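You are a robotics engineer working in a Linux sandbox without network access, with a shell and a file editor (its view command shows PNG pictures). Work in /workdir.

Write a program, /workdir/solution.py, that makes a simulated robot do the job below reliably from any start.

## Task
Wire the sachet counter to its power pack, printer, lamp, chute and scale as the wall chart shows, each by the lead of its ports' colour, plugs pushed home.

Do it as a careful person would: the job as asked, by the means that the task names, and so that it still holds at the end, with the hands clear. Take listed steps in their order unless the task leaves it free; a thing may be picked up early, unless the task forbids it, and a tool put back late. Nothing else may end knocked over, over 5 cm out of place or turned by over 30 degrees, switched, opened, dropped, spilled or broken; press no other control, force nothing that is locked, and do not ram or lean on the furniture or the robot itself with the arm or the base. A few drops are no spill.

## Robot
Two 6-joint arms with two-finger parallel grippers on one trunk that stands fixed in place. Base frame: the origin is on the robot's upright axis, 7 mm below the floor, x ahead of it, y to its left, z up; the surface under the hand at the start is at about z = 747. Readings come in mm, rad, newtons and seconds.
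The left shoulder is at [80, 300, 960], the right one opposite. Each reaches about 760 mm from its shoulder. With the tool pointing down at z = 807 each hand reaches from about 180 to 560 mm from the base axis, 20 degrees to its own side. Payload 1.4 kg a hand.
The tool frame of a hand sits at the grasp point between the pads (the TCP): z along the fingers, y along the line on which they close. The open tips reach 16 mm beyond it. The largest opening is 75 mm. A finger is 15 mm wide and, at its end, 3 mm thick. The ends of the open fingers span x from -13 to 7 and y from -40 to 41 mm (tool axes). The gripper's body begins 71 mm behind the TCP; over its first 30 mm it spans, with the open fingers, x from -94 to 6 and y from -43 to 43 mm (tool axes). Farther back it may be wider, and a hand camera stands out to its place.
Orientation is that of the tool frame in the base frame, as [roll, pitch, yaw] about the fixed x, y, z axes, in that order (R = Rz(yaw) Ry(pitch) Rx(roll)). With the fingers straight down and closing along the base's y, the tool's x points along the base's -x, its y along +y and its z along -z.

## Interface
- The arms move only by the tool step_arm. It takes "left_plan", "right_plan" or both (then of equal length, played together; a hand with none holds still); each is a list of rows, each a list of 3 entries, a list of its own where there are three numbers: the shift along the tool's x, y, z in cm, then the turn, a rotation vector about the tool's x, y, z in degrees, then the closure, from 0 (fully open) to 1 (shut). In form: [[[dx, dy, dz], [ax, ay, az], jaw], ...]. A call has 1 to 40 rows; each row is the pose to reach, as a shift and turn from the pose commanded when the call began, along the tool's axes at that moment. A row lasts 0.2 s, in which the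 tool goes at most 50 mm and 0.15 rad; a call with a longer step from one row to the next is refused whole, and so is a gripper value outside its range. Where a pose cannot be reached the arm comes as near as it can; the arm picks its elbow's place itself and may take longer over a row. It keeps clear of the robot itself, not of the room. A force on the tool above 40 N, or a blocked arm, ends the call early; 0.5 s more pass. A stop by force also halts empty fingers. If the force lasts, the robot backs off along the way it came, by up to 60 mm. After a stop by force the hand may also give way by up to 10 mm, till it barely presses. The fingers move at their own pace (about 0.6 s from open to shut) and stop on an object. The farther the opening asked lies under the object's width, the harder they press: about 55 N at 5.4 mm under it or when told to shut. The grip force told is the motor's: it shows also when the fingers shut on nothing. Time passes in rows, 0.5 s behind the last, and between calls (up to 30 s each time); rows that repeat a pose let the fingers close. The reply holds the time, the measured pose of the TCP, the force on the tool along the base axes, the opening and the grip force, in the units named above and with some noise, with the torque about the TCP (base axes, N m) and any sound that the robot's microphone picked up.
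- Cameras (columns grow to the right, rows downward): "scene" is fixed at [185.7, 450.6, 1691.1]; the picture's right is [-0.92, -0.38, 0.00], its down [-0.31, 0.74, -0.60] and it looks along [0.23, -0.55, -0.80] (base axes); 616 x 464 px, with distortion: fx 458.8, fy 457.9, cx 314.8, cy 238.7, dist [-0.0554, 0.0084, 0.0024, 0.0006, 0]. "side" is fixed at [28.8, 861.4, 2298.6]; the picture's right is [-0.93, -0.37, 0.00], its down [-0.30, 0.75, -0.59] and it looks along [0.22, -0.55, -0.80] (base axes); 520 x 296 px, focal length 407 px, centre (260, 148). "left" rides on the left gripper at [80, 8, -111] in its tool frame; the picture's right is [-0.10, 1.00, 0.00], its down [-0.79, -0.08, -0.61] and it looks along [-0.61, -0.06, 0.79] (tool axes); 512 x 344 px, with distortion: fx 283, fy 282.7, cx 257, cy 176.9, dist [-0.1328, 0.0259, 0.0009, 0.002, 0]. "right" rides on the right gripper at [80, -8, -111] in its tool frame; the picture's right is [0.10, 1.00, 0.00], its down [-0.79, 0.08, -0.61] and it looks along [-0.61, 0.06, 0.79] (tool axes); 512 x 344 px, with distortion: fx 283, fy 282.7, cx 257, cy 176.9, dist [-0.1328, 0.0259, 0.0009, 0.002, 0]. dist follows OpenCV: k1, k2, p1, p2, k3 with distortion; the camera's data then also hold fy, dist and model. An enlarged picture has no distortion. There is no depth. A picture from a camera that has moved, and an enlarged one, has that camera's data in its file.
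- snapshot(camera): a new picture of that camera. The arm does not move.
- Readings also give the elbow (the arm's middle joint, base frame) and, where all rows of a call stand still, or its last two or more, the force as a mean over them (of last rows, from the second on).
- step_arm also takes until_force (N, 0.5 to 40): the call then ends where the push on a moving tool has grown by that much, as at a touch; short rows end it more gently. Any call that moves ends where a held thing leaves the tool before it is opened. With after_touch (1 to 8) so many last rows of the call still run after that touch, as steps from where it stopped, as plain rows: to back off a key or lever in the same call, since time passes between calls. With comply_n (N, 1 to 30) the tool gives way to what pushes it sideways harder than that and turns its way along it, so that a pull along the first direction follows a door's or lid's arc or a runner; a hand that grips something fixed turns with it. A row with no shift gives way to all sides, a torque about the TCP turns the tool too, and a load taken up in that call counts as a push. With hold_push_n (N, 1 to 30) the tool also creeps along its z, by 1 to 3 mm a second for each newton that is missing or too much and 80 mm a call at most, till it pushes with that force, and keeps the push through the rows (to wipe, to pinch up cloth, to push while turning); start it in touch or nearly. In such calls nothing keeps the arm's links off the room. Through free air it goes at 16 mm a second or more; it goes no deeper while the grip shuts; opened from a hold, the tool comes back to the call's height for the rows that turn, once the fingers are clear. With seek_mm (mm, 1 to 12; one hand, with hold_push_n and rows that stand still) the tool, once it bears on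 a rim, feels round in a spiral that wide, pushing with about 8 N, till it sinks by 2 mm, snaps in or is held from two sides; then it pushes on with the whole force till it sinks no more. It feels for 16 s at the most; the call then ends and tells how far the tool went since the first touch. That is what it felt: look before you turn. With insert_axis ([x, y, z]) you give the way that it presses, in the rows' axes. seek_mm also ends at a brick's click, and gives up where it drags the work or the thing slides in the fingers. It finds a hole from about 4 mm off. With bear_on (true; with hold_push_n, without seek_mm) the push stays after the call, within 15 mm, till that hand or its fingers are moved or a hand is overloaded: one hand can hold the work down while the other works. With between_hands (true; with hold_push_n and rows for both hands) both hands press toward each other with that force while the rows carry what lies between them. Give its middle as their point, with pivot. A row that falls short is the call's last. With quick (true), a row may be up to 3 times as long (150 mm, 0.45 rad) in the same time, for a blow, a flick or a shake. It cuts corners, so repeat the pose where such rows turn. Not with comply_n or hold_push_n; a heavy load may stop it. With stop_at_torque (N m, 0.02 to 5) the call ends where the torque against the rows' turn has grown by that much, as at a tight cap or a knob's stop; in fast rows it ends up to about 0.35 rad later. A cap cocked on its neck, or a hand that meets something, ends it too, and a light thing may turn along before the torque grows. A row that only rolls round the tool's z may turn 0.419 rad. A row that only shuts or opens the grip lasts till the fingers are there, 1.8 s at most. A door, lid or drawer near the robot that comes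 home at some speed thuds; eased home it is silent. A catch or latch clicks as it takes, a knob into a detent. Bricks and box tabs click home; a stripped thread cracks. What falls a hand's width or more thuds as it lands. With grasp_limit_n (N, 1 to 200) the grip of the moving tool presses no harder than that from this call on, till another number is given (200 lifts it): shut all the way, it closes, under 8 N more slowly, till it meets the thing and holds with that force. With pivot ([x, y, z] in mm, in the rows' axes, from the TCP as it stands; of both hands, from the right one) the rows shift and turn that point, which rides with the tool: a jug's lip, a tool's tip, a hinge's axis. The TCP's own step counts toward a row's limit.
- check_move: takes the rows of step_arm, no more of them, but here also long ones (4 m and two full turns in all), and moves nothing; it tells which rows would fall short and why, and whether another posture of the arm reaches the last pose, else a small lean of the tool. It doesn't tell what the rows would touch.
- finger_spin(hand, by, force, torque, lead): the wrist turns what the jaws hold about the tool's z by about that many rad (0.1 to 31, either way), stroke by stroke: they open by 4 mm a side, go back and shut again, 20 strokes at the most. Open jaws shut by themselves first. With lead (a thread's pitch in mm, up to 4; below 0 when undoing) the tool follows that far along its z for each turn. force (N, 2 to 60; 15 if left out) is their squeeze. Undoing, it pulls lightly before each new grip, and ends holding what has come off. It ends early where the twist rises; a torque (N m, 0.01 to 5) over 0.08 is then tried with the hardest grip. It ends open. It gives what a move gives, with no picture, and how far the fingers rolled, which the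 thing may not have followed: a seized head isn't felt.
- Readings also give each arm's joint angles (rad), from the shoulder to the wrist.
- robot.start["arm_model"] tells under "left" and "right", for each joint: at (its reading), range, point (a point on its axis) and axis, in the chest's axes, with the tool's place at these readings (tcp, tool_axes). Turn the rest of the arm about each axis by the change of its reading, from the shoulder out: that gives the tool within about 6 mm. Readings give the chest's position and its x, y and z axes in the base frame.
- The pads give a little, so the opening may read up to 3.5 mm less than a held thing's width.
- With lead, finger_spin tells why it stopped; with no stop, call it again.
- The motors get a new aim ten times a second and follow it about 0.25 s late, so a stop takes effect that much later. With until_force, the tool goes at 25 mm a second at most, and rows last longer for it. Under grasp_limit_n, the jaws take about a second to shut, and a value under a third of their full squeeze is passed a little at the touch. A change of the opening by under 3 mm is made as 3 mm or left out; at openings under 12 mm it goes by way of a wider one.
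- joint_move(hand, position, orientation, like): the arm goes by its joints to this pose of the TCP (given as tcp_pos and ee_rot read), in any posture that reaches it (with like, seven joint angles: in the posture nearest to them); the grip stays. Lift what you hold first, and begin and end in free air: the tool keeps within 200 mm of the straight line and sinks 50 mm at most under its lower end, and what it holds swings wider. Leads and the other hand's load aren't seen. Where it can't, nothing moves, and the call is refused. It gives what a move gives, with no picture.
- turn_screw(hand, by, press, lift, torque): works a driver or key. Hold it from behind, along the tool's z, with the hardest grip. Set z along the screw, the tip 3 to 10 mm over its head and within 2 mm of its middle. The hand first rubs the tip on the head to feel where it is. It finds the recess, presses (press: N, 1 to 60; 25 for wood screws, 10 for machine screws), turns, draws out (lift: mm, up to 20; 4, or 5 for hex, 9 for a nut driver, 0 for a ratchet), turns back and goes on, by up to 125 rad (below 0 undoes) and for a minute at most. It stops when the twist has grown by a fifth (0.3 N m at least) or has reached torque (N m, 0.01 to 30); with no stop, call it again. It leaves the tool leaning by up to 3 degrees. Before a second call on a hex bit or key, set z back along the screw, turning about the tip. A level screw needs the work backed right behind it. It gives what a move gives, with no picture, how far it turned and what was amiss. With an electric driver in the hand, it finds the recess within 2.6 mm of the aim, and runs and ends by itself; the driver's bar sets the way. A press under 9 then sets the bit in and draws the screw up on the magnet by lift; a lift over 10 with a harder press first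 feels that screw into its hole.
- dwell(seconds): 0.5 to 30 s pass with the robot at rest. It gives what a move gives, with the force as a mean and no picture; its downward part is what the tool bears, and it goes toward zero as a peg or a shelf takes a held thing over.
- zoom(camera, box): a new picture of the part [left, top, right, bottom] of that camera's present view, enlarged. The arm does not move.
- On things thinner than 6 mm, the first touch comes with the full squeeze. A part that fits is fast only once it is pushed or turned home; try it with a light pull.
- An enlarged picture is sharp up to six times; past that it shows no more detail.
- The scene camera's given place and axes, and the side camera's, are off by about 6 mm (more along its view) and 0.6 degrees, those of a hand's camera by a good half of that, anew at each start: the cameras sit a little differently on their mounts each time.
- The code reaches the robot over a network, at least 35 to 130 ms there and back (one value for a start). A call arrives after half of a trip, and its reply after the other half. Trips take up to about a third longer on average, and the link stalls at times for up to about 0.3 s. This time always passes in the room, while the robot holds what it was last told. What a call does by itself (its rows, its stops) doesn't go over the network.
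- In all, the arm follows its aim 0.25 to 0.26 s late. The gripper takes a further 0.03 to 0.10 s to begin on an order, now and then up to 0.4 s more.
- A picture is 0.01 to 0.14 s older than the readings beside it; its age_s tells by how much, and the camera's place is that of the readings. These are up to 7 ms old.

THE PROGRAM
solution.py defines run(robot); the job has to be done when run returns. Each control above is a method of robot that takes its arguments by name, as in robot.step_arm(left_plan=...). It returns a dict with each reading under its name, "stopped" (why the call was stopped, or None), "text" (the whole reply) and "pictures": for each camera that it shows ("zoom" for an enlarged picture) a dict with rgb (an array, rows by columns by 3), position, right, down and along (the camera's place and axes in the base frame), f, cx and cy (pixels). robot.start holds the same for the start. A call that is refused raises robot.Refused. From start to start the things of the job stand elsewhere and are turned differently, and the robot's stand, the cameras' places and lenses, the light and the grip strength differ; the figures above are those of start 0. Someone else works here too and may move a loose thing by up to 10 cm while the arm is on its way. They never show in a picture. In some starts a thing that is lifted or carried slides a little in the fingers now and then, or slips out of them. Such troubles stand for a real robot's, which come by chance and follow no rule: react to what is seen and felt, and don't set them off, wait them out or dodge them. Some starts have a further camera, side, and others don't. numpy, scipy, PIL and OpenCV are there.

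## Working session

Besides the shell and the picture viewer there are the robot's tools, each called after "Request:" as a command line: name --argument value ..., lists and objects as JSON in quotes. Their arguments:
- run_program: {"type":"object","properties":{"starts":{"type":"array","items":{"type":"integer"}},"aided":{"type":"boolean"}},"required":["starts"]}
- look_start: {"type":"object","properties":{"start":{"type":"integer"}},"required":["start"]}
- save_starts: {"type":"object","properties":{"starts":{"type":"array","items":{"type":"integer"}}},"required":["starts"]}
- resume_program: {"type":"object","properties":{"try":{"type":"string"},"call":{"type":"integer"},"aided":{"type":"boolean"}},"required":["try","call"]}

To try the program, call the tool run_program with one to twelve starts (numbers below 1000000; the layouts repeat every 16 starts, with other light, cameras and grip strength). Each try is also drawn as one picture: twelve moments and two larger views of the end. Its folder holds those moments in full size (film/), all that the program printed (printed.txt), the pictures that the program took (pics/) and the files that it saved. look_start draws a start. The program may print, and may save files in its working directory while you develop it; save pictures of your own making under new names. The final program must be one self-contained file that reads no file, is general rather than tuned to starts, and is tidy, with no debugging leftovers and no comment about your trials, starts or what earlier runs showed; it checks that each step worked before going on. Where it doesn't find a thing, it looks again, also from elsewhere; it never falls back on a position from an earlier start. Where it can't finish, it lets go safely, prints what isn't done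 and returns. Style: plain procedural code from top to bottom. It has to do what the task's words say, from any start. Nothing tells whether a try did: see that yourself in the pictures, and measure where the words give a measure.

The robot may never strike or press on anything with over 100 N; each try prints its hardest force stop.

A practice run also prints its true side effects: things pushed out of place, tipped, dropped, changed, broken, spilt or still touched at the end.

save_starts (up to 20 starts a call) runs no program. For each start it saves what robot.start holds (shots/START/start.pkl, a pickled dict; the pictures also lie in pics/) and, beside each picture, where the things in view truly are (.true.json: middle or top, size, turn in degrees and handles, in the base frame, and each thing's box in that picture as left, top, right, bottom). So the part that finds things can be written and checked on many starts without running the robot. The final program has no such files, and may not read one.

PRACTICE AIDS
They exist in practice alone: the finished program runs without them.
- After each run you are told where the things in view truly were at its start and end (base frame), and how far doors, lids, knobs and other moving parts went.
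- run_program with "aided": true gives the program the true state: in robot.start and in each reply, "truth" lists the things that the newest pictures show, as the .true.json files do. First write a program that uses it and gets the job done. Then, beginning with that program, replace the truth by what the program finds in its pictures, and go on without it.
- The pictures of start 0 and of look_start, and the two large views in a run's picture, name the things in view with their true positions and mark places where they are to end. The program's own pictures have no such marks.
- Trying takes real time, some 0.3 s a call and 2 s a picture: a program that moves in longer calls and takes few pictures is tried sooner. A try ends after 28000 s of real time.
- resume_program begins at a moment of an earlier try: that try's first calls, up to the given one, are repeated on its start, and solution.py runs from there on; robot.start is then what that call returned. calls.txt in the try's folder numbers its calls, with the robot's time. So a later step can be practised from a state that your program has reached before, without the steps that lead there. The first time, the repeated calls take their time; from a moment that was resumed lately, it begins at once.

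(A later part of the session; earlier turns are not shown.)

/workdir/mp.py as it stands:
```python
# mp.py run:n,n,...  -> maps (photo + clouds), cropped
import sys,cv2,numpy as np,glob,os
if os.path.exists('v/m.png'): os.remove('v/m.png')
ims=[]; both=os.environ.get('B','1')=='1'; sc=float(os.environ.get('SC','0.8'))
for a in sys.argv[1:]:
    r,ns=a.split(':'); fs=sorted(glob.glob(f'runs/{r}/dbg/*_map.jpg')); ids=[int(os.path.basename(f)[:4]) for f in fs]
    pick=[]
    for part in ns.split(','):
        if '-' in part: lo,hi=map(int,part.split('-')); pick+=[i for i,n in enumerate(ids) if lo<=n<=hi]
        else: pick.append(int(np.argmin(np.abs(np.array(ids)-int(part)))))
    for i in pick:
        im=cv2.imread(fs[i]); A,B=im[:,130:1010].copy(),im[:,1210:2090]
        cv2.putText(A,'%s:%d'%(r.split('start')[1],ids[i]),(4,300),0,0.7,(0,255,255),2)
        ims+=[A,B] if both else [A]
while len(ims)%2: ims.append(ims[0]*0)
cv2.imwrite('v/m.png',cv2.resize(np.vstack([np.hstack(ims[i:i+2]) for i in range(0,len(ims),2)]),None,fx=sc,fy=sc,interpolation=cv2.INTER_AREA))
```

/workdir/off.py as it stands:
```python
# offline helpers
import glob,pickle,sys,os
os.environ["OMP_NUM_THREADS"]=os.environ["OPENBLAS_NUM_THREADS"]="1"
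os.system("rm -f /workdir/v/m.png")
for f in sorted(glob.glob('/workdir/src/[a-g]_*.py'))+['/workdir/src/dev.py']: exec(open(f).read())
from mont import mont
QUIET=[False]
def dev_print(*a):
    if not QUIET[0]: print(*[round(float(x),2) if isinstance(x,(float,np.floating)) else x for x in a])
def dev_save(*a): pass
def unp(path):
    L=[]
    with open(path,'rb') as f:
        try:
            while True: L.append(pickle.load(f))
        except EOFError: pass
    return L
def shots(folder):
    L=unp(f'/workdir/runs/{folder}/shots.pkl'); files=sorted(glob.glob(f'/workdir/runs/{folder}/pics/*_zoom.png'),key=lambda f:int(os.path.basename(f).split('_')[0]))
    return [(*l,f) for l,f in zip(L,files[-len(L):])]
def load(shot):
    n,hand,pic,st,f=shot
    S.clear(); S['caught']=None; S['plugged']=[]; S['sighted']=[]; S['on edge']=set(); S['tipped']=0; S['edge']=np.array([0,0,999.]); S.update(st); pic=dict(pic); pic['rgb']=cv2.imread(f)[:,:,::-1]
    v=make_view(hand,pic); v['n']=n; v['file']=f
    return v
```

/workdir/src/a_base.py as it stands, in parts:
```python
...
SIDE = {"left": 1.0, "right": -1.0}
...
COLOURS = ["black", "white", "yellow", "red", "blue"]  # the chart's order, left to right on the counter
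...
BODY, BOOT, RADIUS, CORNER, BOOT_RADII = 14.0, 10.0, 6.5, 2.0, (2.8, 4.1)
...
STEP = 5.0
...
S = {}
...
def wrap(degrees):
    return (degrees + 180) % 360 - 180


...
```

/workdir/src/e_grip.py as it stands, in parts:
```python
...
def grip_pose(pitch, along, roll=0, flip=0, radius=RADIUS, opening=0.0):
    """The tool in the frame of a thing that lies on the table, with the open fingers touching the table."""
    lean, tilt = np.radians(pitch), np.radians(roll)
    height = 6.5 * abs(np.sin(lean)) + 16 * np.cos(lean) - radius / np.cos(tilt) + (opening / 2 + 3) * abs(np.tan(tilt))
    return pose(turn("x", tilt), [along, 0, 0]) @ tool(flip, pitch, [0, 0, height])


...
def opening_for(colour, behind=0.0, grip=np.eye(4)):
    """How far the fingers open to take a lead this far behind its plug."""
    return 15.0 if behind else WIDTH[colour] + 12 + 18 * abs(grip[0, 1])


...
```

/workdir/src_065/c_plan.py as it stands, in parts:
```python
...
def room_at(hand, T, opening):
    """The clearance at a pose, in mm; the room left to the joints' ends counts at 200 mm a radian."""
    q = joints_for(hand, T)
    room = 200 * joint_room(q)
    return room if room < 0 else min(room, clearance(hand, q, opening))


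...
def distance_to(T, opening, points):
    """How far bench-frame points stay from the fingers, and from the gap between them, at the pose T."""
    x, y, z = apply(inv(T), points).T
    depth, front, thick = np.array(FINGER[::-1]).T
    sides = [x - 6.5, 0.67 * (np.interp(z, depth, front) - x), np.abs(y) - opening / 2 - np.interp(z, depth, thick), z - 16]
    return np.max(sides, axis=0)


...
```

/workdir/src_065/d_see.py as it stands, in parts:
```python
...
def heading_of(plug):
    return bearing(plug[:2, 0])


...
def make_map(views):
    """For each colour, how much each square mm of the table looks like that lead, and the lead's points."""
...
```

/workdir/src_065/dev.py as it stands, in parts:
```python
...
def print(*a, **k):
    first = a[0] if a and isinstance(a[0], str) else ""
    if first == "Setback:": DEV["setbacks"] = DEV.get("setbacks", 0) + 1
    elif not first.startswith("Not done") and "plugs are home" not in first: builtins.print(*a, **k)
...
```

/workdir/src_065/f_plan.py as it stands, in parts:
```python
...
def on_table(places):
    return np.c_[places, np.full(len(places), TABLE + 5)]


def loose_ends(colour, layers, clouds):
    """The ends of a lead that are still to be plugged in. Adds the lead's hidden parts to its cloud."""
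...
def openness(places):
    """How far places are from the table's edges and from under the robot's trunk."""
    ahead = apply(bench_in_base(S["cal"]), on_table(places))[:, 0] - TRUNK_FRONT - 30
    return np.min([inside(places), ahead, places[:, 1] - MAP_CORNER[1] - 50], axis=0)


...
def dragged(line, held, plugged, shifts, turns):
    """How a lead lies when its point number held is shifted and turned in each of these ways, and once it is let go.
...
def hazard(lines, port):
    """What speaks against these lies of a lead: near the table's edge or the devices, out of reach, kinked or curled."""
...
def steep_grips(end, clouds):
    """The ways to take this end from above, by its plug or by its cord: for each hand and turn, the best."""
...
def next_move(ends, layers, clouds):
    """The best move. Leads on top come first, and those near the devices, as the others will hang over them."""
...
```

```bash
cd /workdir && cat src/e_grip.py
```

```text
# ---------------------------------------------------------------- taking and laying down

def grip_pose(pitch, along, roll=0, flip=0, radius=RADIUS, opening=0.0):
    """The tool in the frame of a thing that lies on the table, with the open fingers touching the table."""
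    lean, tilt = np.radians(pitch), np.radians(roll)
    height = 6.5 * abs(np.sin(lean)) + 16 * np.cos(lean) - radius / np.cos(tilt) + (opening / 2 + 3) * abs(np.tan(tilt))
    return pose(turn("x", tilt), [along, 0, 0]) @ tool(flip, pitch, [0, 0, height])


def plugging_grip(skew=0, pitch=LEAN):
    return pose(turn("z", np.radians(skew)), [-6, 0, 0]) @ grip_pose(pitch, -6.5)


def opening_for(colour, behind=0.0, grip=np.eye(4)):
    """How far the fingers open to take a lead this far behind its plug."""
    return 15.0 if behind else WIDTH[colour] + 12 + 18 * abs(grip[0, 1])


def above(T, height=LIFT):
    """A pose over T; a hand that leans aside draws back along that lean."""
    aside = T[:3, 1] * T[2, 1]
    return shifted(T, -height * aside[0], -height * aside[1], height)


def ports_of(colour):
    """The ports that a lead is plugged into."""
    return [port for port in S["plugged"] if COLOURS[port % 5] == colour]


def tether_of(colour, behind=0.0):
    """Where a lead is already plugged in, and how far from there the hand may carry it."""
    return (cord_start(ports_of(colour)[0]), LEAD - behind - 65) if ports_of(colour) else None


def apart_from(plug, colour, points):
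    """The points that do not belong to this plug."""
    x, y, _ = apply(inv(plug), points).T
    return points[box_distance(x - PIN[colour] / 2, y, BODY + PIN[colour] / 2, WIDTH[colour] / 2, 1) > 2]


def free_room(colour, thing, behind, grip, clouds):
    """How far the other leads stay from a grasp. Those that hang in the air are less surely placed."""
    others = np.concatenate([apart_from(thing, colour, clouds[other]) if other in ("black", "white") and not behind else clouds[other]
                             for other in clouds if other != colour])
    doubt = np.clip((others[:, 2] - TABLE - 8) / 2, 0, 5)
    return (distance_to(thing @ grip, opening_for(colour, behind, grip), others) - doubt).min(initial=50.0)


def sight_plug(hand, colour, guess, spread, reach):
    """Takes a close picture of a plug; gives its pose and the line of sight."""
    view = look_at(hand, guess[:3, 3], reach)
    plug, match = fit_plug(view, colour, guess, spread)
    if match < 0.8:
        plug, match = max((plug, match), fit_plug(view, colour, guess, 2 * np.array(spread)), key=lambda fit: fit[1])
    if match < 0.6:
        raise Trouble("the %s plug is not where it was expected" % colour)
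    ray = plug[:3, 3] - view["camera"][:3, 3]
    return plug, ray / np.linalg.norm(ray)


def find_again(move):
    """Looks from close by for the plug or piece of cord that is to be taken. From there, shadows pass for black."""
    hand, colour, thing = move["hand"], move["colour"], move["thing"]
    layers, clouds = make_map([look_at(hand, thing[:3, 3], 70)])
    found = [cord_at(clouds[colour], thing[:2, 3], heading_of(thing))] if move["behind"] else find_plugs(layers, clouds, colour)
    del clouds["black"]
    for now in found:
        if now is not None and np.linalg.norm(gap(now, thing) * [40, 40, 40, 1, 1, 1]) < 22:
            dev_print("  again", gap(now, thing)[2:5] * [57, 1, 1], free_room(colour, now, move["behind"], move["grip"], clouds))  # DEV
            if free_room(colour, now, move["behind"], move["grip"], clouds) < -2:
                raise Trouble("another lead is in the way of the %s one" % colour)
            return now
    S["sighted"] = [] if move["behind"] else found
    raise Trouble("the %s lead does not lie as it seemed to" % colour)


def check_held(hand, colour, behind=0.0, flat=True):
    """Raises unless the fingers hold a cord, a plug, or, with flat, a plug the right way up."""
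    least, most = (WIDTH[colour] - 3.5, WIDTH[colour] + 1) if flat else (2 * RADIUS - 3.5, 2 * WIDTH[colour] - 12)
    if not (EMPTY if behind else least) < S["reply"][hand + "_width"] < (2 * CORD + 1 if behind else most):
        raise Trouble("the fingers do not hold the %s lead" % colour)


def is_flat(colour):
    return WIDTH[colour] > 2 * RADIUS


def slant(move):
    """About how many degrees a flat plug is from lying flat, told by its width between the fingers."""
    width, flat = S["reply"][move["hand"] + "_width"], WIDTH[move["colour"]]
    if move["behind"] or not is_flat(move["colour"]):
        return 0
    if 2 * RADIUS - 3.5 < width < flat - 3.5:
        return 90
    return 35 if flat + 1 < width < flat + 4 and abs(move["grip"][2, 1]) < 0.1 else 0


def pick_up(move, thing, height=LIFT):
    """Lowers the fingers to the table around a thing, shuts and lifts them. Tells how far ahead it sits in them."""
    hand, goal = move["hand"], thing @ move["grip"]
    if room_at(hand, goal, S["opening"][hand]) < 0:
        raise Trouble("no room to take the %s lead" % move["colour"])
    S["sighted"], aim = [], goal
    settle(hand, above(goal, 16), TIPS, [1.8, 1.8, 4])
    for _ in range(2):
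        steer(hand, shifted(aim, z=2), TIPS)
        settle(hand, aim, TIPS, [2, 2, 3], 2)
        press(hand, aim, TIPS, [0, 0, -5.5 - 9 * abs(goal[2, 1]) if move["behind"] else -3.5])
        dev_print("  down", gap(here(hand), goal) * [57, 57, 57, 1, 1, 1])  # DEV
        miss = (apply(here(hand), TIPS) - apply(goal, TIPS))[:2]
        if abs(miss @ goal[:2, 1]) < 2.5 or not move["behind"]:
            break
        aim = shifted(goal, *(-0.7 * miss))
    if move["target"] is None:
        relax(hand)
    set_fingers(hand, 0.0)
    if slant(move):
        S["on edge"].add(move["port"])
    along = apply(move["grip"] @ inv(here(hand)), thing[:3, 3])[0]
    dev_print("  shut", S["reply"][hand + "_width"], along)  # DEV
    check_held(hand, move["colour"], move["behind"], move["target"] is None)
    glide(hand, above(goal, height), 14)
    check_held(hand, move["colour"], move["behind"], move["target"] is None)
    return along


def release(hand, place, height=LIFT):
    """Opens the hand and lifts it off a place. A bent cord stays wedged in it until it is wide open.

    A hand that lies on its side first draws its lower finger out and rights itself.
    """
    opening = max(S["opening"][hand], min(S["reply"][hand + "_width"] + 13, 30))
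    set_fingers(hand, opening)
    if abs(place[2, 1]) > 0.7:
        out = best_pose(hand, [place @ pose(np.eye(3), [0, 0, -back]) for back in (30, 15, 0)])
        play(hand, between(hand, S["aim"][hand], joints_for(hand, out), 15.0))
        righting = np.r_[np.cross([0, 0, 1], place[:3, 1]) / np.linalg.norm(place[:2, 1]) * np.arcsin(place[2, 1]), 0, 0, 0]
        place = best_pose(hand, [nudge(out, share * righting) for share in (0.8, 0.6, 0.3, 0)])
    for rise in (min(18, height), height):
        q = joints_for(hand, best_pose(hand, [shifted(above(place, rise), x=x) for x in (0, -rise / 3, rise / 3)], 4))
        play(hand, between(hand, S["aim"][hand], q, 15.0))
        S["opening"][hand] = max(opening, min(opening + 2 * clearance(hand, q, opening) - 6, 60))


def carry_height(move, clouds):
    """How high a lead is carried. Lifting a cord far from its plug twists it, and may turn a flat plug onto its edge."""
    colour, grip, step = move["colour"], move["grip"], gap(move["target"], move["thing"])
    below = {**clouds, **dict.fromkeys(move["over"], np.zeros((0, 3)))}
    for height in (24, 34, 44) if is_flat(colour) and move["behind"] > 90 else ():
        way = [above(nudge(move["thing"], share * step) @ grip, height) for share in np.linspace(0, 1, 21)]
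        if all(room_at(move["hand"], T, 17.0) > 8 and free_room(colour, T @ inv(grip), move["behind"], grip, below) > 3 for T in way):
            return height
    return LIFT


def bend_cord(move):
    """Pulls a plugged lead gently taut, square to the plug in the hand. The bend that stays props that plug flat."""
    hand, tether, lengths = move["hand"], tether_of(move["colour"]), np.arange(LEAD - 135, LEAD, 10)
    spin, bend, roll = np.radians([90 * move["tipping"], 100, (slant(move) - 90 + SPRING_BACK) * move["tipping"]])
    grip = pose(turn("x", spin) @ turn("y", bend) @ turn("x", roll), [0, 0, 0]) @ shifted(move["grip"], x=BODY + BOOT)

    def merit(way):
        turning = np.linalg.norm(gap(way[0], move["target"] @ move["grip"])[:3])
        return min(25, room_at(hand, way[0], 17.0), room_at(hand, way[-1], 17.0)) - 10 * turning

    cords = [pose(turn("z", heading) @ turn("y", -rise), tether[0])
             for heading in np.radians(range(120, 241, 10)) for rise in np.radians([35, 45, 55, 65])]
    way = max(([cord @ shifted(grip, x=length) for length in lengths] for cord in cords), key=merit)
    dev_print("  bend", move["tipping"], gap(way[1], way[0])[3:], merit(way))  # DEV
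    travel(hand, way[0], tether)
    for T in itertools.takewhile(lambda T: room_at(hand, T, 17.0) > 5, way[1:]):
        glide(hand, T)
        held_back = np.linalg.norm(T[:3, 3] - tether[0]) - np.linalg.norm(here(hand)[:3, 3] - tether[0])
        dev_print("  taut", round(np.linalg.norm(T[:3, 3] - tether[0])), held_back, S["reply"][hand + "_wrist_force"])  # DEV
        if held_back > 17:
            break
    glide(hand, way[0])
    check_held(hand, move["colour"], flat=False)


def shift_lead(move, clouds):
    """Takes a plug, or the cord behind it, from above and lays it where it is easier to get at."""
    hand, colour, grip, height = move["hand"], move["colour"], move["grip"], carry_height(move, clouds)
    S["opening"][hand] = opening_for(colour, move["behind"])
    travel(hand, above(move["thing"] @ grip))
    pick_up(move, find_again(move), height)
    if move["tipping"]:
        S["on edge"].discard(move["port"])
        if not slant(move):
            raise Trouble("the %s plug lies flat after all" % colour)
        if ports_of(colour):
            bend_cord(move)
    goal = shifted(move["target"] @ grip, z=2 + 6 * abs(grip[2, 1]) + 10 * (hand in S["stopped"]))
    if height < LIFT:
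        glide(hand, above(goal, height))
    else:
        travel(hand, above(goal), tether_of(colour, move["behind"]))
    glide(hand, above(goal, 10), 14)
    settle(hand, goal, TIPS, [8, 8, 3], 2)
    dev_print("  laid", height, gap(here(hand), goal) * [57, 57, 57, 1, 1, 1], S["reply"][hand + "_width"])  # DEV
    release(hand, goal)


# ---------------------------------------------------------------- plugging in

def sight_port(hand, port, plug):
    """Where this hand finds the port's seat, judged by the plates around it. plug hides a part of them."""
    view = look_at(hand, port_place(port), 70)
    solids = [apply(seat(other), solid) for other in S["plugged"] for solid in plug_solids(COLOURS[other % 5])[:2]]
    solids += [apply(plug, solid) for solid in plug_solids(COLOURS[port % 5])]
    view["free"] *= 1 - cover(view, view["camera"], solids, 1.5)
    arm = np.eye(6)
    arm[3:, :3] = np.cross(np.eye(3), port_place(port) - view["camera"][:3, 3]).T
    prior, camera = arm.T @ np.diag(np.array([0.008, 0.008, 0.008, 3, 2, 2]) ** -2.0) @ arm, view["camera"]
    for blur in (3, 2, 2, 1, 1, 0, 0):
        plates = {other: match_plate(view, camera, port_place(other), COLOURS[other % 5], blur) for other in range(10)}
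        plates = {other: plate for other, plate in plates.items()
                  if plate and plate["quality"] > (0.25 if blur else 0.6) and (other % 5 or blur < 3)}
        share = {other: 1.0 if other == port else 0.2 for other in plates}
        H = prior + sum(share[other] * plate["H"] for other, plate in plates.items())
        b = sum(share[other] * plate["b"] for other, plate in plates.items()) - prior @ gap(camera, view["camera"])
        camera = nudge(camera, np.linalg.solve(H, b))
    dev_print("  port", port, gap(view["camera"] @ inv(camera) @ seat(port), seat(port))[3:], {k: round(p["quality"], 2) for k, p in plates.items()})  # DEV
    return view["camera"] @ inv(camera) @ seat(port)


def least_lean(T):
    """How far the hand has to lean back from the pose T for its knuckle to stay off the counter."""
    x, _, z = apply(T, KNUCKLE)
    return (x + 1) / z


def leaned(T, tip, lean):
    R = turn("y", -max(lean, least_lean(T)))
    return T @ pose(R, tip - R @ tip)


def push_home(hand, home, tip, pin):
    """Pushes a plug that touches its port, harder and harder while it goes in, till it snaps home. One that binds is rocked.

    After the snap it follows through. Then it eases off, and tells how far the plug is short of its seat.
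    """
    def short():
        return apply(home, tip)[0] - apply(here(hand), tip)[0]

    strained = 0
    for force, lean in PUSHES:
        if force > 13 and short() > pin - 2.5 or force > 21 and short() > 5.5 or short() < -8:
            break
        if force > 21:
            press_harder(hand, force)
        else:
            press(hand, shifted(leaned(home, tip, lean), x=min(5 - short(), 2)), tip, [force, 0, 0], 4)
            strained = force
        dev_print("  push", force, apply(here(hand), tip) - apply(home, tip) + [pin, 0, 0], turn("z", -S["cal"][0]) @ S["reply"][hand + "_wrist_force"], gap(here(hand), home)[:3] * 57)  # DEV
        if S["snaps"] or S["reply"]["stopped"] or S["reply"][hand + "_width"] < 2 * RADIUS - 3.5:
            break
    if S["snaps"] and force < 21 and not S["reply"]["stopped"]:
        strained = min(force + 3, 20)
        press(hand, shifted(home, x=min(5 - short(), 2)), tip, [strained, 0, 0], 3)
        dev_print("  follow", strained, apply(here(hand), tip) - apply(home, tip) + [pin, 0, 0], felt_push(hand))  # DEV
    rest = shifted(home, *(apply(here(hand), tip) - apply(home, tip)))
    if S["reply"]["stopped"]:
        strained = 0
    if hand not in S["stopped"]:
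        press(hand, rest, tip, [1, 0, 0], 1)
    while hand in S["stopped"] and felt_push(hand) > 3 and strained > -15:
        strained -= np.clip(felt_push(hand) / 2, 2, 8)
        press(hand, shifted(rest, x=5 * min(strained, 0)), tip, [max(strained, 0), 0, 0], 1)
        dev_print("  ease", strained, felt_push(hand), apply(here(hand), tip) - apply(home, tip) + [pin, 0, 0], gap(here(hand), home)[:3] * 57)  # DEV
    return short()


def leave_port(hand, port):
    S["plugged"] = sorted({*S["plugged"], port})
    if S["snaps"]:
        S["snapped"][port] = OUT_AFTER_SNAP
    set_fingers(hand, opening_for(COLOURS[port % 5]))
    glide(hand, shifted(here(hand), x=-25, z=45), 14)


def take_plug(move):
    """Takes a plug from behind, after two close looks from different sides. Gives it in the tool frame."""
    hand, colour = move["hand"], move["colour"]
    S["opening"][hand] = opening_for(colour, 0, move["grip"])
    travel(hand, best_pose(hand, [above(move["thing"] @ plugging_grip(move["skew"], pitch), 65) for pitch in (15, 25, 35, LEAN)]))
    first, steep = sight_plug(hand, colour, find_again(move), [0.1, 2, 4, 4, 1.5, 0.1], 30)
    move["grip"] = inv(first) @ best_pose(hand, [first @ plugging_grip(move["skew"] + more) for more in (0, 6, -6, 12, -12)], 6)
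    S["opening"][hand] = opening_for(colour, 0, move["grip"])
    travel(hand, above(first @ move["grip"], 26))
    plug, flat = sight_plug(hand, colour, first, [3, 3, 1.5, 0.1, 2, 3.5], 26)
    along = np.linalg.lstsq(np.c_[flat, steep], first[:3, 3] - plug[:3, 3], rcond=None)[0][0]
    ahead = pick_up(move, pose(turn("z", np.radians(heading_of(plug))), plug[:3, 3] + flat * np.clip(along, -7, 7)))
    return inv(plugging_grip()) @ pose(np.eye(3), [ahead, 0, 0])


def draw_out(hand, start, side):
    """Frees the held lead, whose far plug is caught in other leads to that side, by lifting it till it hangs."""
    y = np.clip(start[1, 3] + side * (LEAD + 100), -200, 200)
    top = best_pose(hand, [tool(25 * side, 100, [-120, y, LEAD + more]) for more in (130, 80, 30, -20)], 20)
    dev_print("  draw out", top[:3, 3])  # DEV
    glide(hand, start, 10)
    for stop in (shifted(top, z=-300), top, start):
        travel(hand, stop)
        dev_print("  drawn", gap(here(hand), stop)[3:], S["reply"][hand + "_wrist_force"]); dev_scene()  # DEV


def plug_in(hand, port, held):
    """Carries the held plug to its port, lines it up by sight and pushes it in.

    A push that misses the hole tells by touch how far ahead the plug sits in the fingers.
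    """
    colour, grip = COLOURS[port % 5], plugging_grip()
    before = best_pose(hand, [shifted(seat(port) @ inv(held), x=x) for x in (-55, -45, -35, -25)])
    away = min(PIN[colour] + 20, seat(port)[0, 3] - (before @ held)[0, 3])
    travel(hand, shifted(before, z=24), tether_of(colour))
    glide(hand, shifted(seat(port) @ inv(held), x=-away, z=-2), 10)
    for count in range(6):
        check_held(hand, colour)
        plug, _ = sight_plug(hand, colour, here(hand) @ held, [1.5, 3, 0.8, 1.3, 0.5, 1.5], 19)
        held = inv(here(hand)) @ plug
        dev_print("  held", gap(grip @ held, np.eye(4)) * [57, 57, 57, 1, 1, 1], S["reply"][hand + "_width"])  # DEV
        home, tip = sight_port(hand, port, plug) @ inv(held), apply(held, [BODY + PIN[colour], 0, 0])
        if least_lean(home) > 0.12 or np.abs(gap(grip @ held, np.eye(4))[:3]).max() > 0.2:
            raise Trouble("the %s plug sits askew in the fingers" % colour)
        dev_print("  lean", max(0, least_lean(home)) * 57, apply(home, KNUCKLE)[0])  # DEV
        home = leaned(home, tip, 0)
        S["snaps"] = 0
        held_back = settle(hand, shifted(home, x=-PIN[colour] - 3), tip, [2, 0.9, 0.9])[1]
        if abs(held_back) > 5 and count % 2 == 0 and not ports_of(colour):
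            draw_out(hand, shifted(before, z=24), np.sign(held_back))
            glide(hand, shifted(home, x=-away), 10)
            continue
        steer(hand, shifted(home, x=-PIN[colour] + 2), tip)
        dev_print("  touch", apply(here(hand), tip) - apply(home, tip) + [PIN[colour], 0, 0])  # DEV
        check_held(hand, colour)
        short = push_home(hand, home, tip, PIN[colour])
        if short < 5 or S["snaps"]:
            leave_port(hand, port)
            return S["snaps"] or check_port(port)
        if hand in S["stopped"]:
            break
        for pull in (4, 8, 12, 16):
            if apply(here(hand), tip)[0] > apply(home, tip)[0] - PIN[colour] + 2.5:
                press(hand, shifted(home, x=-PIN[colour]), tip, [-pull, 0, 0], 4)
                dev_print("  pull", pull, apply(here(hand), tip) - apply(home, tip) + [PIN[colour], 0, 0])  # DEV
        if apply(here(hand), tip)[0] > apply(home, tip)[0] - PIN[colour] + 2.5:
            push_home(hand, home, tip, PIN[colour])
            leave_port(hand, port)
            return check_port(port)
        glide(hand, shifted(home, x=-away), 7)
        held = held @ pose(np.eye(3), [0.8 * np.clip(short - PIN[colour], -2.5, 6), 0, 0])
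    raise Trouble("the %s plug does not go in" % colour)


def hands_for(port):
    """The hands that can plug into this port, the nearer one first."""
    home = seat(port) @ plugging_grip()
    able = [hand for hand in SIDE if joint_room(joints_for(hand, home)) > 0.15 and room_at(hand, shifted(home, x=-30), 17.0) > 5]
    return sorted(able, key=lambda hand: abs(joints_for(hand, home)[0]))


def sight_seated(hand, port):
    """Looks at a port from above. Gives its seat and how far the plug stands out of it, or None without a plug."""
    y = port_place(port)[1]
    S["opening"][hand] = opening_for(COLOURS[port % 5])
    travel(hand, best_pose(hand, [tool(0, pitch, [x, y, 70]) for pitch, x in ((0, -108), (12, -95), (25, -80), (LEAN, -60))]))
    home = sight_port(hand, port, seat(port))
    view = look_at(hand, home[:3, 3], 32)
    fits = [fit_plug(view, COLOURS[port % 5], shifted(home, x=-out), [0.5, 1, 1, 1.2, 0.4, 0.3]) for out in (0, 3, 6, 9)]
    plug, match = max(fits, key=lambda fit: fit[1])
    dev_print("seated", port, home[0, 3] - plug[0, 3], [round(fit[1], 2) for fit in fits])  # DEV
    return home, home[0, 3] - plug[0, 3] if match > 0.6 else None


def push_again(hand, port, home, out):
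    """Grips a plug that stands out of its port and pushes it home."""
    colour, grip = COLOURS[port % 5], shifted(plugging_grip(), x=-2)
    travel(hand, shifted(home @ grip, x=-out - 20, z=35))
    settle(hand, shifted(home @ grip, x=-out - 4, z=16), TIPS, [2, 1.5, 3])
    settle(hand, shifted(home @ grip, x=-out), TIPS, [2, 1.2, 1.5])
    set_fingers(hand, 0.0)
    check_held(hand, colour)
    S["snaps"] = 0
    push_home(hand, home @ grip, apply(inv(grip), [BODY + PIN[colour], 0, 0]), PIN[colour])
    leave_port(hand, port)


def check_port(port):
    """Makes sure that a plug is home: heard to snap, and seen at its seat. Forgets it if it has come out."""
    def is_home():
        return out is not None and port in S["snapped"] and out < S["snapped"][port]

    hand = hands_for(port)[0]
    make_way_for(hand)
    home, out = sight_seated(hand, port)
    if out is not None and not is_home():
        push_again(hand, port, home, out)
        home, out = sight_seated(hand, port)
    if out is None:
        S["plugged"].remove(port)
        S["snapped"].pop(port, None)
    return is_home()


def let_go(hand):
    """After a mishap: puts down what the hand holds, opens it and draws it back."""
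    if is_parked(hand):
        return
    now, width = here(hand), S["reply"][hand + "_width"]
    x, _, z = apply(now, TIPS)
    stops = [now]
    if S["opening"][hand] == 0 and width > EMPTY and z > TABLE + 15 and x < -2 * BODY - 2:
        lower = [shifted(now, x=min(0, -75 - x), z=share * (TABLE + 6 - z)) for share in (0, 0.25, 0.5, 0.75, 1)]
        stops += itertools.takewhile(lambda T: room_at(hand, T, width) > 0, lower)
    for T in stops:
        play(hand, between(hand, S["aim"][hand], joints_for(hand, T), 8.0))
    release(hand, stops[-1], np.clip(40 - lowest(hand, stops[-1]), 10, 75))
```

```bash
cd /workdir && cat > t81.py <<'E'
exec(open('off.py').read())
import time
def survey_at(folder,n):
    sh=[s for s in shots(folder) if s[0]<=n][-8:]
    views=[load(s) for s in sh]
    return views
if __name__=='__main__':
  for n in (1636,1676):
    views=survey_at('066_start6002',n)
    layers,clouds=make_map(views)
    ends=[e for c in COLOURS for e in loose_ends(c,layers,clouds)]
    for e in ends: print(e['colour'],e['port'],len(e['line'])*STEP,e['hidden'],e['line'][::6].round().tolist())
    m=next_move(ends,layers,clouds)
    e=ends[0]
    for g in steep_grips(e,clouds): print([(x['hand'],x['behind'],round(x['cost'])) for x in g])
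    if m:
        line=e['line'][::3]
        bent,lines=dragged(line,0,True,(m['target'][:2,3]-m['thing'][:2,3])[None],np.array([wrap(heading_of(m['target'])-heading_of(m['thing']))]))
        print(lines[0].round().tolist(), hazard(lines,7))
E
python3 t81.py
```

```text
  plug yellow [-215. -221.] -75 0.96
  plug yellow [-220.  -15.] -155 0.53
yellow 7 415.0 0.0 [[-215.0, -221.0], [-224.0, -193.0], [-236.0, -166.0], [-250.0, -139.0], [-257.0, -110.0], [-257.0, -80.0], [-247.0, -52.0], [-230.0, -28.0], [-206.0, -10.0], [-180.0, 4.0], [-151.0, 10.0], [-121.0, 5.0], [-92.0, 2.0], [-62.0, 2.0]]
  end yellow 7 [-215. -221.] True 0 {} 0 [('r', 0, False, 39)]
[('right', 0, 4), ('left', 0, 7), ('right', 0, 4)]
[('right', 45.0, 8), ('left', 45.0, 9), ('right', 45.0, 9)]
[('right', 60.0, 10), ('left', 60.0, 13), ('right', 60.0, 12)]
[('left', 75.0, 15), ('right', 75.0, 11), ('right', 75.0, 15)]
[('left', 90.0, 10), ('right', 90.0, 11), ('right', 90.0, 22)]
[('left', 105.0, 10), ('right', 105.0, 12), ('right', 105.0, 16)]
[('left', 120.0, 11), ('right', 120.0, 13), ('right', 120.0, 11)]
[('left', 135.0, 11), ('right', 135.0, 40), ('right', 135.0, 11)]
[('left', 150.0, 12), ('right', 150.0, 12)]
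[('left', 165.0, 18), ('right', 165.0, 13)]
[('left', 180.0, 19), ('right', 180.0, 13), ('left', 180.0, 16)]
[('left', 195.0, 16), ('left', 195.0, 15), ('right', 195.0, 14)]
[('left', 210.0, 19), ('left', 210.0, 17), ('right', 210.0, 17)]
[('left', 225.0, 23), ('left', 225.0, 21), ('right', 225.0, 21)]
[('left', 240.0, 25), ('left', 240.0, 25), ('right', 240.0, 25)]
[('left', 255.0, 28), ('left', 255.0, 28), ('right', 255.0, 28)]
[('left', 270.0, 32), ('left', 270.0, 32), ('right', 270.0, 32)]
[('left', 285.0, 35), ('left', 285.0, 35), ('right', 285.0, 35)]
[('left', 300.0, 67), ('left', 300.0, 39), ('right', 300.0, 39)]
[('left', 315.0, 44), ('right', 315.0, 44)]
[('right', 330.0, 51), ('left', 330.0, 48), ('right', 330.0, 48)]
[[-138.0, -11.0], [-152.0, -14.0], [-166.0, -19.0], [-181.0, -23.0], [-195.0, -27.0], [-210.0, -29.0], [-225.0, -28.0], [-239.0, -22.0], [-250.0, -12.0], [-256.0, 1.0], [-259.0, 16.0], [-256.0, 31.0], [-247.0, 42.0], [-235.0, 51.0], [-221.0, 57.0], [-206.0, 60.0], [-191.0, 58.0], [-177.0, 55.0], [-162.0, 51.0], [-149.0, 45.0], [-136.0, 38.0], [-123.0, 29.0], [-112.0, 20.0], [-99.0, 12.0], [-85.0, 6.0], [-71.0, 2.0], [-56.0, -1.0], [-41.0, -2.0]] [7.15]
  plug yellow [-151.    7.] 40 0.87
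  plug yellow [-221.  -39.] -155 0.58
yellow 7 130.0 0.0 [[-152.0, 7.0], [-136.0, 27.0], [-110.0, 13.0], [-81.0, 6.0], [-51.0, 3.0]]
  end yellow 7 [-152.    7.] True 0 {} 0 []
```

```bash
cd /workdir && cat > t82.py <<'E'
__name__='x'
exec(open('t81.py').read())
for n in (1676,1699,1722):
    views=survey_at('066_start6002',n)
    layers,clouds=make_map(views)
    ends=[e for c in COLOURS for e in loose_ends(c,layers,clouds)]
    e=ends[0]; line=e['line']; thing=e['plug']
    print(openness(thing[None,:2,3]), S['on edge'])
    around = dict(clouds, own=on_table(line[np.abs(STEP * np.arange(len(line)) + e["hidden"]) > 60]))
    for flip in (0,180):
        grip=grip_pose(0,0,0,flip,RADIUS,opening_for('yellow'))
        print({k:round(distance_to(thing@grip,opening_for('yellow'),v).min(initial=99),1) for k,v in around.items()},[round(room_at(h,thing@grip,28.)) for h in SIDE])
E
python3 t82.py; B=1 SC=0.85 python3 mp.py 066_start6002:1676,1699; sed -n 1,140p src/a_base.py
```

```text
  plug yellow [-151.    7.] 40 0.87
  plug yellow [-221.  -39.] -155 0.58
[149.86] set()
{'black': -8.0, 'white': 36.3, 'yellow': -9.7, 'red': 44.4, 'blue': 99.0, 'own': 18.6} [33, 39]
{'black': -7.8, 'white': 96.2, 'yellow': -9.7, 'red': 44.4, 'blue': 99.0, 'own': 31.7} [60, -208]
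  plug yellow [-152.    8.] 40 0.84
[148.88] set()
{'black': -7.9, 'white': 35.5, 'yellow': -10.5, 'red': 47.4, 'blue': 99.0, 'own': 24.8} [34, 40]
{'black': -7.9, 'white': 95.1, 'yellow': -9.8, 'red': 47.4, 'blue': 99.0, 'own': 35.2} [61, -207]
  plug yellow [-150.    7.] 35 0.84
  plug yellow [-202.  -33.] -140 0.5
[150.86] set()
{'black': -8.0, 'white': 36.8, 'yellow': -10.8, 'red': 46.0, 'blue': 99.0, 'own': 23.5} [29, 35]
{'black': -7.9, 'white': 97.0, 'yellow': -9.9, 'red': 46.0, 'blue': 99.0, 'own': 39.1} [55, -189]
"""Wires the sachet counter to its five devices, each by the lead of its ports' colour.

Lengths are in mm. Most poses are given in the bench frame: its origin is the counter's middle
port, x points into the devices, y to the left and z up. The joint readings are some degrees
off, so both arms are first calibrated against the port plates, and every grasp and every
insertion is then guided by the hand's own camera.
"""
import itertools

import cv2
import numpy as np
from scipy.interpolate import NearestNDInterpolator
from scipy.ndimage import uniform_filter
from scipy.optimize import least_squares
from scipy.sparse.csgraph import dijkstra
from scipy.spatial import cKDTree
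from scipy.spatial.distance import cdist
from scipy.spatial.transform import Rotation
from scipy.special import ndtr

# The robot.
SIDE = {"left": 1.0, "right": -1.0}
UPPER_ARM, FOREARM, WRIST_LINK, FOREARM_BEND = 264.0, 252.24, 74.0, 0.24017
WRIST = np.array([-44.0, 0.0, -166.3])
JOINT_MIN = np.array([-2.583, -1.535, 0.45, -1.535, 0.035, -2.059])
JOINT_MAX = np.array([3.019, 2.059, 3.054, 1.535, 3.106, 2.059])
FRICTION = np.array([0.0045, 0.013, 0.011, 0.012, 0.009, 0.008])  # lag of each joint, rad
STIFFNESS = np.array([80.0, 80.0, 80.0, 10.0, 10.0, 10.0]) * 1000  # of each joint, N mm / rad
GIVE = np.array([0.15, 0.07, 0.07, 0.02, 0.02, 0.02])  # the share of that bending which the readings miss
STRAIN = 0.42  # a joint that stays farther from its aim counts as blocked, rad
OPEN, EMPTY = 75.0, 0.6
FINGER_TIP = (6.0, 1.85, 15.6)  # x, y beyond the pad, z
FINGER = [(16, -5, 3), (-3, -26, 8), (-30, -58, 20), (-50, -94, 28), (-65, -94, 28)]  # z, x, thickness
TRUNK_FRONT, TRUNK_MIDDLE, TRUNK_HALF = 156.0, 821.0, 37.0  # the shelf that carries the arms
WIDE = (40, 0, 472, 290)

# The devices.
COLOURS = ["black", "white", "yellow", "red", "blue"]  # the chart's order, left to right on the counter
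DEVICES = ["power pack", "printer", "lamp", "chute", "scale"]
PORT_PITCH = 50.0
PLATE = 14.35  # half the side of a port's plate
HOLE = {"black": (3.7, 3.7, 3.7), "white": (7.0, 3.15, 0.3), "yellow": (2.6, 2.6, 2.6),
        "red": (2.6, 2.6, 2.6), "blue": (6.8, 5.0, 0.3)}  # half width, half height, corner radius
HUE = {"yellow": 47, "red": 2, "blue": 222}
TABLE = -40.0
WEIGHTS = (-40.0, 42.0)  # the check weights stand beyond this x, and this far left of the power pack's port
MAP_CORNER = np.array([-310.0, -540.0])

# The plugs, in a frame at the middle of the body with x towards the pin.
BODY, BOOT, RADIUS, CORNER, BOOT_RADII = 14.0, 10.0, 6.5, 2.0, (2.8, 4.1)
ROUNDING = np.array([0.11, 0.025, 0.0])  # how much smaller a flat plug's rounded body looks from behind
PIN_SECTION = {"black": (2.75, 2.75, 2.75), "white": (6.1, 2.25, 0.3), "yellow": (1.75, 1.75, 1.75),
               "red": (1.75, 1.75, 1.75), "blue": (5.9, 4.1, 0.3)}
PIN = {"black": 10.0, "white": 9.0, "yellow": 14.0, "red": 14.0, "blue": 13.0}
WIDTH = {"black": 13.0, "white": 17.0, "yellow": 13.0, "red": 13.0, "blue": 17.0}
CONTRAST = {"black": 1.0, "white": 0.32, "yellow": 1.1, "red": 1.0, "blue": 0.8}  # against the table, as a log ratio
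CORD = 2.0  # radius
LEAD = 425.0  # from plug to plug
HANG = 190.0  # the length over which a plugged cord comes down to the table
STEP = 5.0
SPRING, SET, PLUG_DRAG = 6000.0, 0.7, 13.0  # a cord's stiffness, the share of its bends that stays, a plug's friction
LEAN = 42.0  # the hand's pitch for plugging in: less, and it meets the counter; more, the table
TIPS = np.array([2.0, 0.0, 14.0])
KNUCKLE = np.array([-92.0, 0.0, -71.0])  # the part of the hand that comes nearest to the counter
LIFT = 62.0
TIP = 1.15  # how far a flat plug that stands on its edge is rolled, rad
SPRING_BACK = 20  # how far the cord rolls it back, degrees
MOVES = 60  # at most
PUSHES = [(5, 0), (9, 0), (13, 0), (17, 0), (20, 0), (20, 0.045), (20, -0.045), (21, 0), (22, 0), (27, 0)]  # N, lean in rad
OUT_AFTER_SNAP, OUT_AFTER_POP = 5.0, 1.8  # how far out a plug that is home may seem; less once some plug was heard to come out
SKEWS = (0, 12, -12, 24, -24)  # how far the hand may be turned from a plug, which the closing fingers bring into line
TILTS = [(0, 0), (15, 0), (-15, 0), (30, 0), (0, 12), (0, -12), (0, 22), (0, -22), (20, 22), (20, -22)]  # pitch, roll

# The calibration vector: the bench's yaw and place, each port's y and, for each hand, six
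# joint offsets, the turn of its camera and the play of its first joint.
PORT_Y = 4
HAND_AT = {"left": 14, "right": 24}
PRIOR = np.r_[0.5, [200.0] * 3, [0.01] * 5, [4.0] * 5, ([0.04] * 6 + [0.004] * 3 + [0.002]) * 2]

# What is known about this run:
#   robot, reply            the robot and its last readings
#   cal, doubt, found       the calibration, its covariance, and the ports whose places are known
#   lens, given mount       for each hand, its camera's data and its place as told; mount: as measured
#   aim, opening, stopped   for each hand, what was last commanded; the hands that did not get there
#   trail, slack            how far the joints trail their aims; where the first one stands in its play
#   plugged, snapped        the ports that hold a plug; those where it was heard to snap, with a tolerance
#   snaps, suspect          the snaps heard in this push; the ports to look at since a plug was heard to come out
#   on edge, sighted        the ports whose flat plugs stand on edge; the plugs last seen from close by
#   tried, surveys, idle    the moves tried; the count of surveys, and of the last ones that gave no move
#   edge, spots, handy      the table's front edge; places for a plug, and how well each hand gets at them
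S = {}


class Trouble(Exception):
    """A step did not work."""


SETBACKS = (Trouble, ValueError, IndexError, cv2.error)  # the latter come of pictures that show too little


# ---------------------------------------------------------------- geometry

def turn(axis, angle):
    c, s = np.cos(angle), np.sin(angle)
    return np.array({"x": [[1, 0, 0], [0, c, -s], [0, s, c]],
                     "y": [[c, 0, s], [0, 1, 0], [-s, 0, c]],
                     "z": [[c, -s, 0], [s, c, 0], [0, 0, 1]]}[axis])


def pose(rotation, place):
    T = np.eye(4)
    T[:3, :3], T[:3, 3] = rotation, place
    return T


def inv(T):
    return pose(T[:3, :3].T, -T[:3, :3].T @ T[:3, 3])


def apply(T, points):
    return np.asarray(points) @ T[:3, :3].T + T[:3, 3]


def nudge(T, step):
    """T turned about its own origin by step[:3] and shifted by step[3:]."""
    return pose(cv2.Rodrigues(np.array(step[:3], float))[0] @ T[:3, :3], T[:3, 3] + step[3:])


def gap(T, start):
    """The nudge that takes start to T."""
    return np.r_[Rotation.from_matrix(T[:3, :3] @ start[:3, :3].T).as_rotvec(), T[:3, 3] - start[:3, 3]]


def shifted(T, x=0.0, y=0.0, z=0.0):
    return pose(T[:3, :3], T[:3, 3] + [x, y, z])


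def tool(heading, pitch, place):
    """A tool pose; pitch is the forward lean of the fingers from straight down. Degrees."""
    return pose(turn("z", np.radians(heading)) @ turn("y", np.pi - np.radians(pitch)), place)
```

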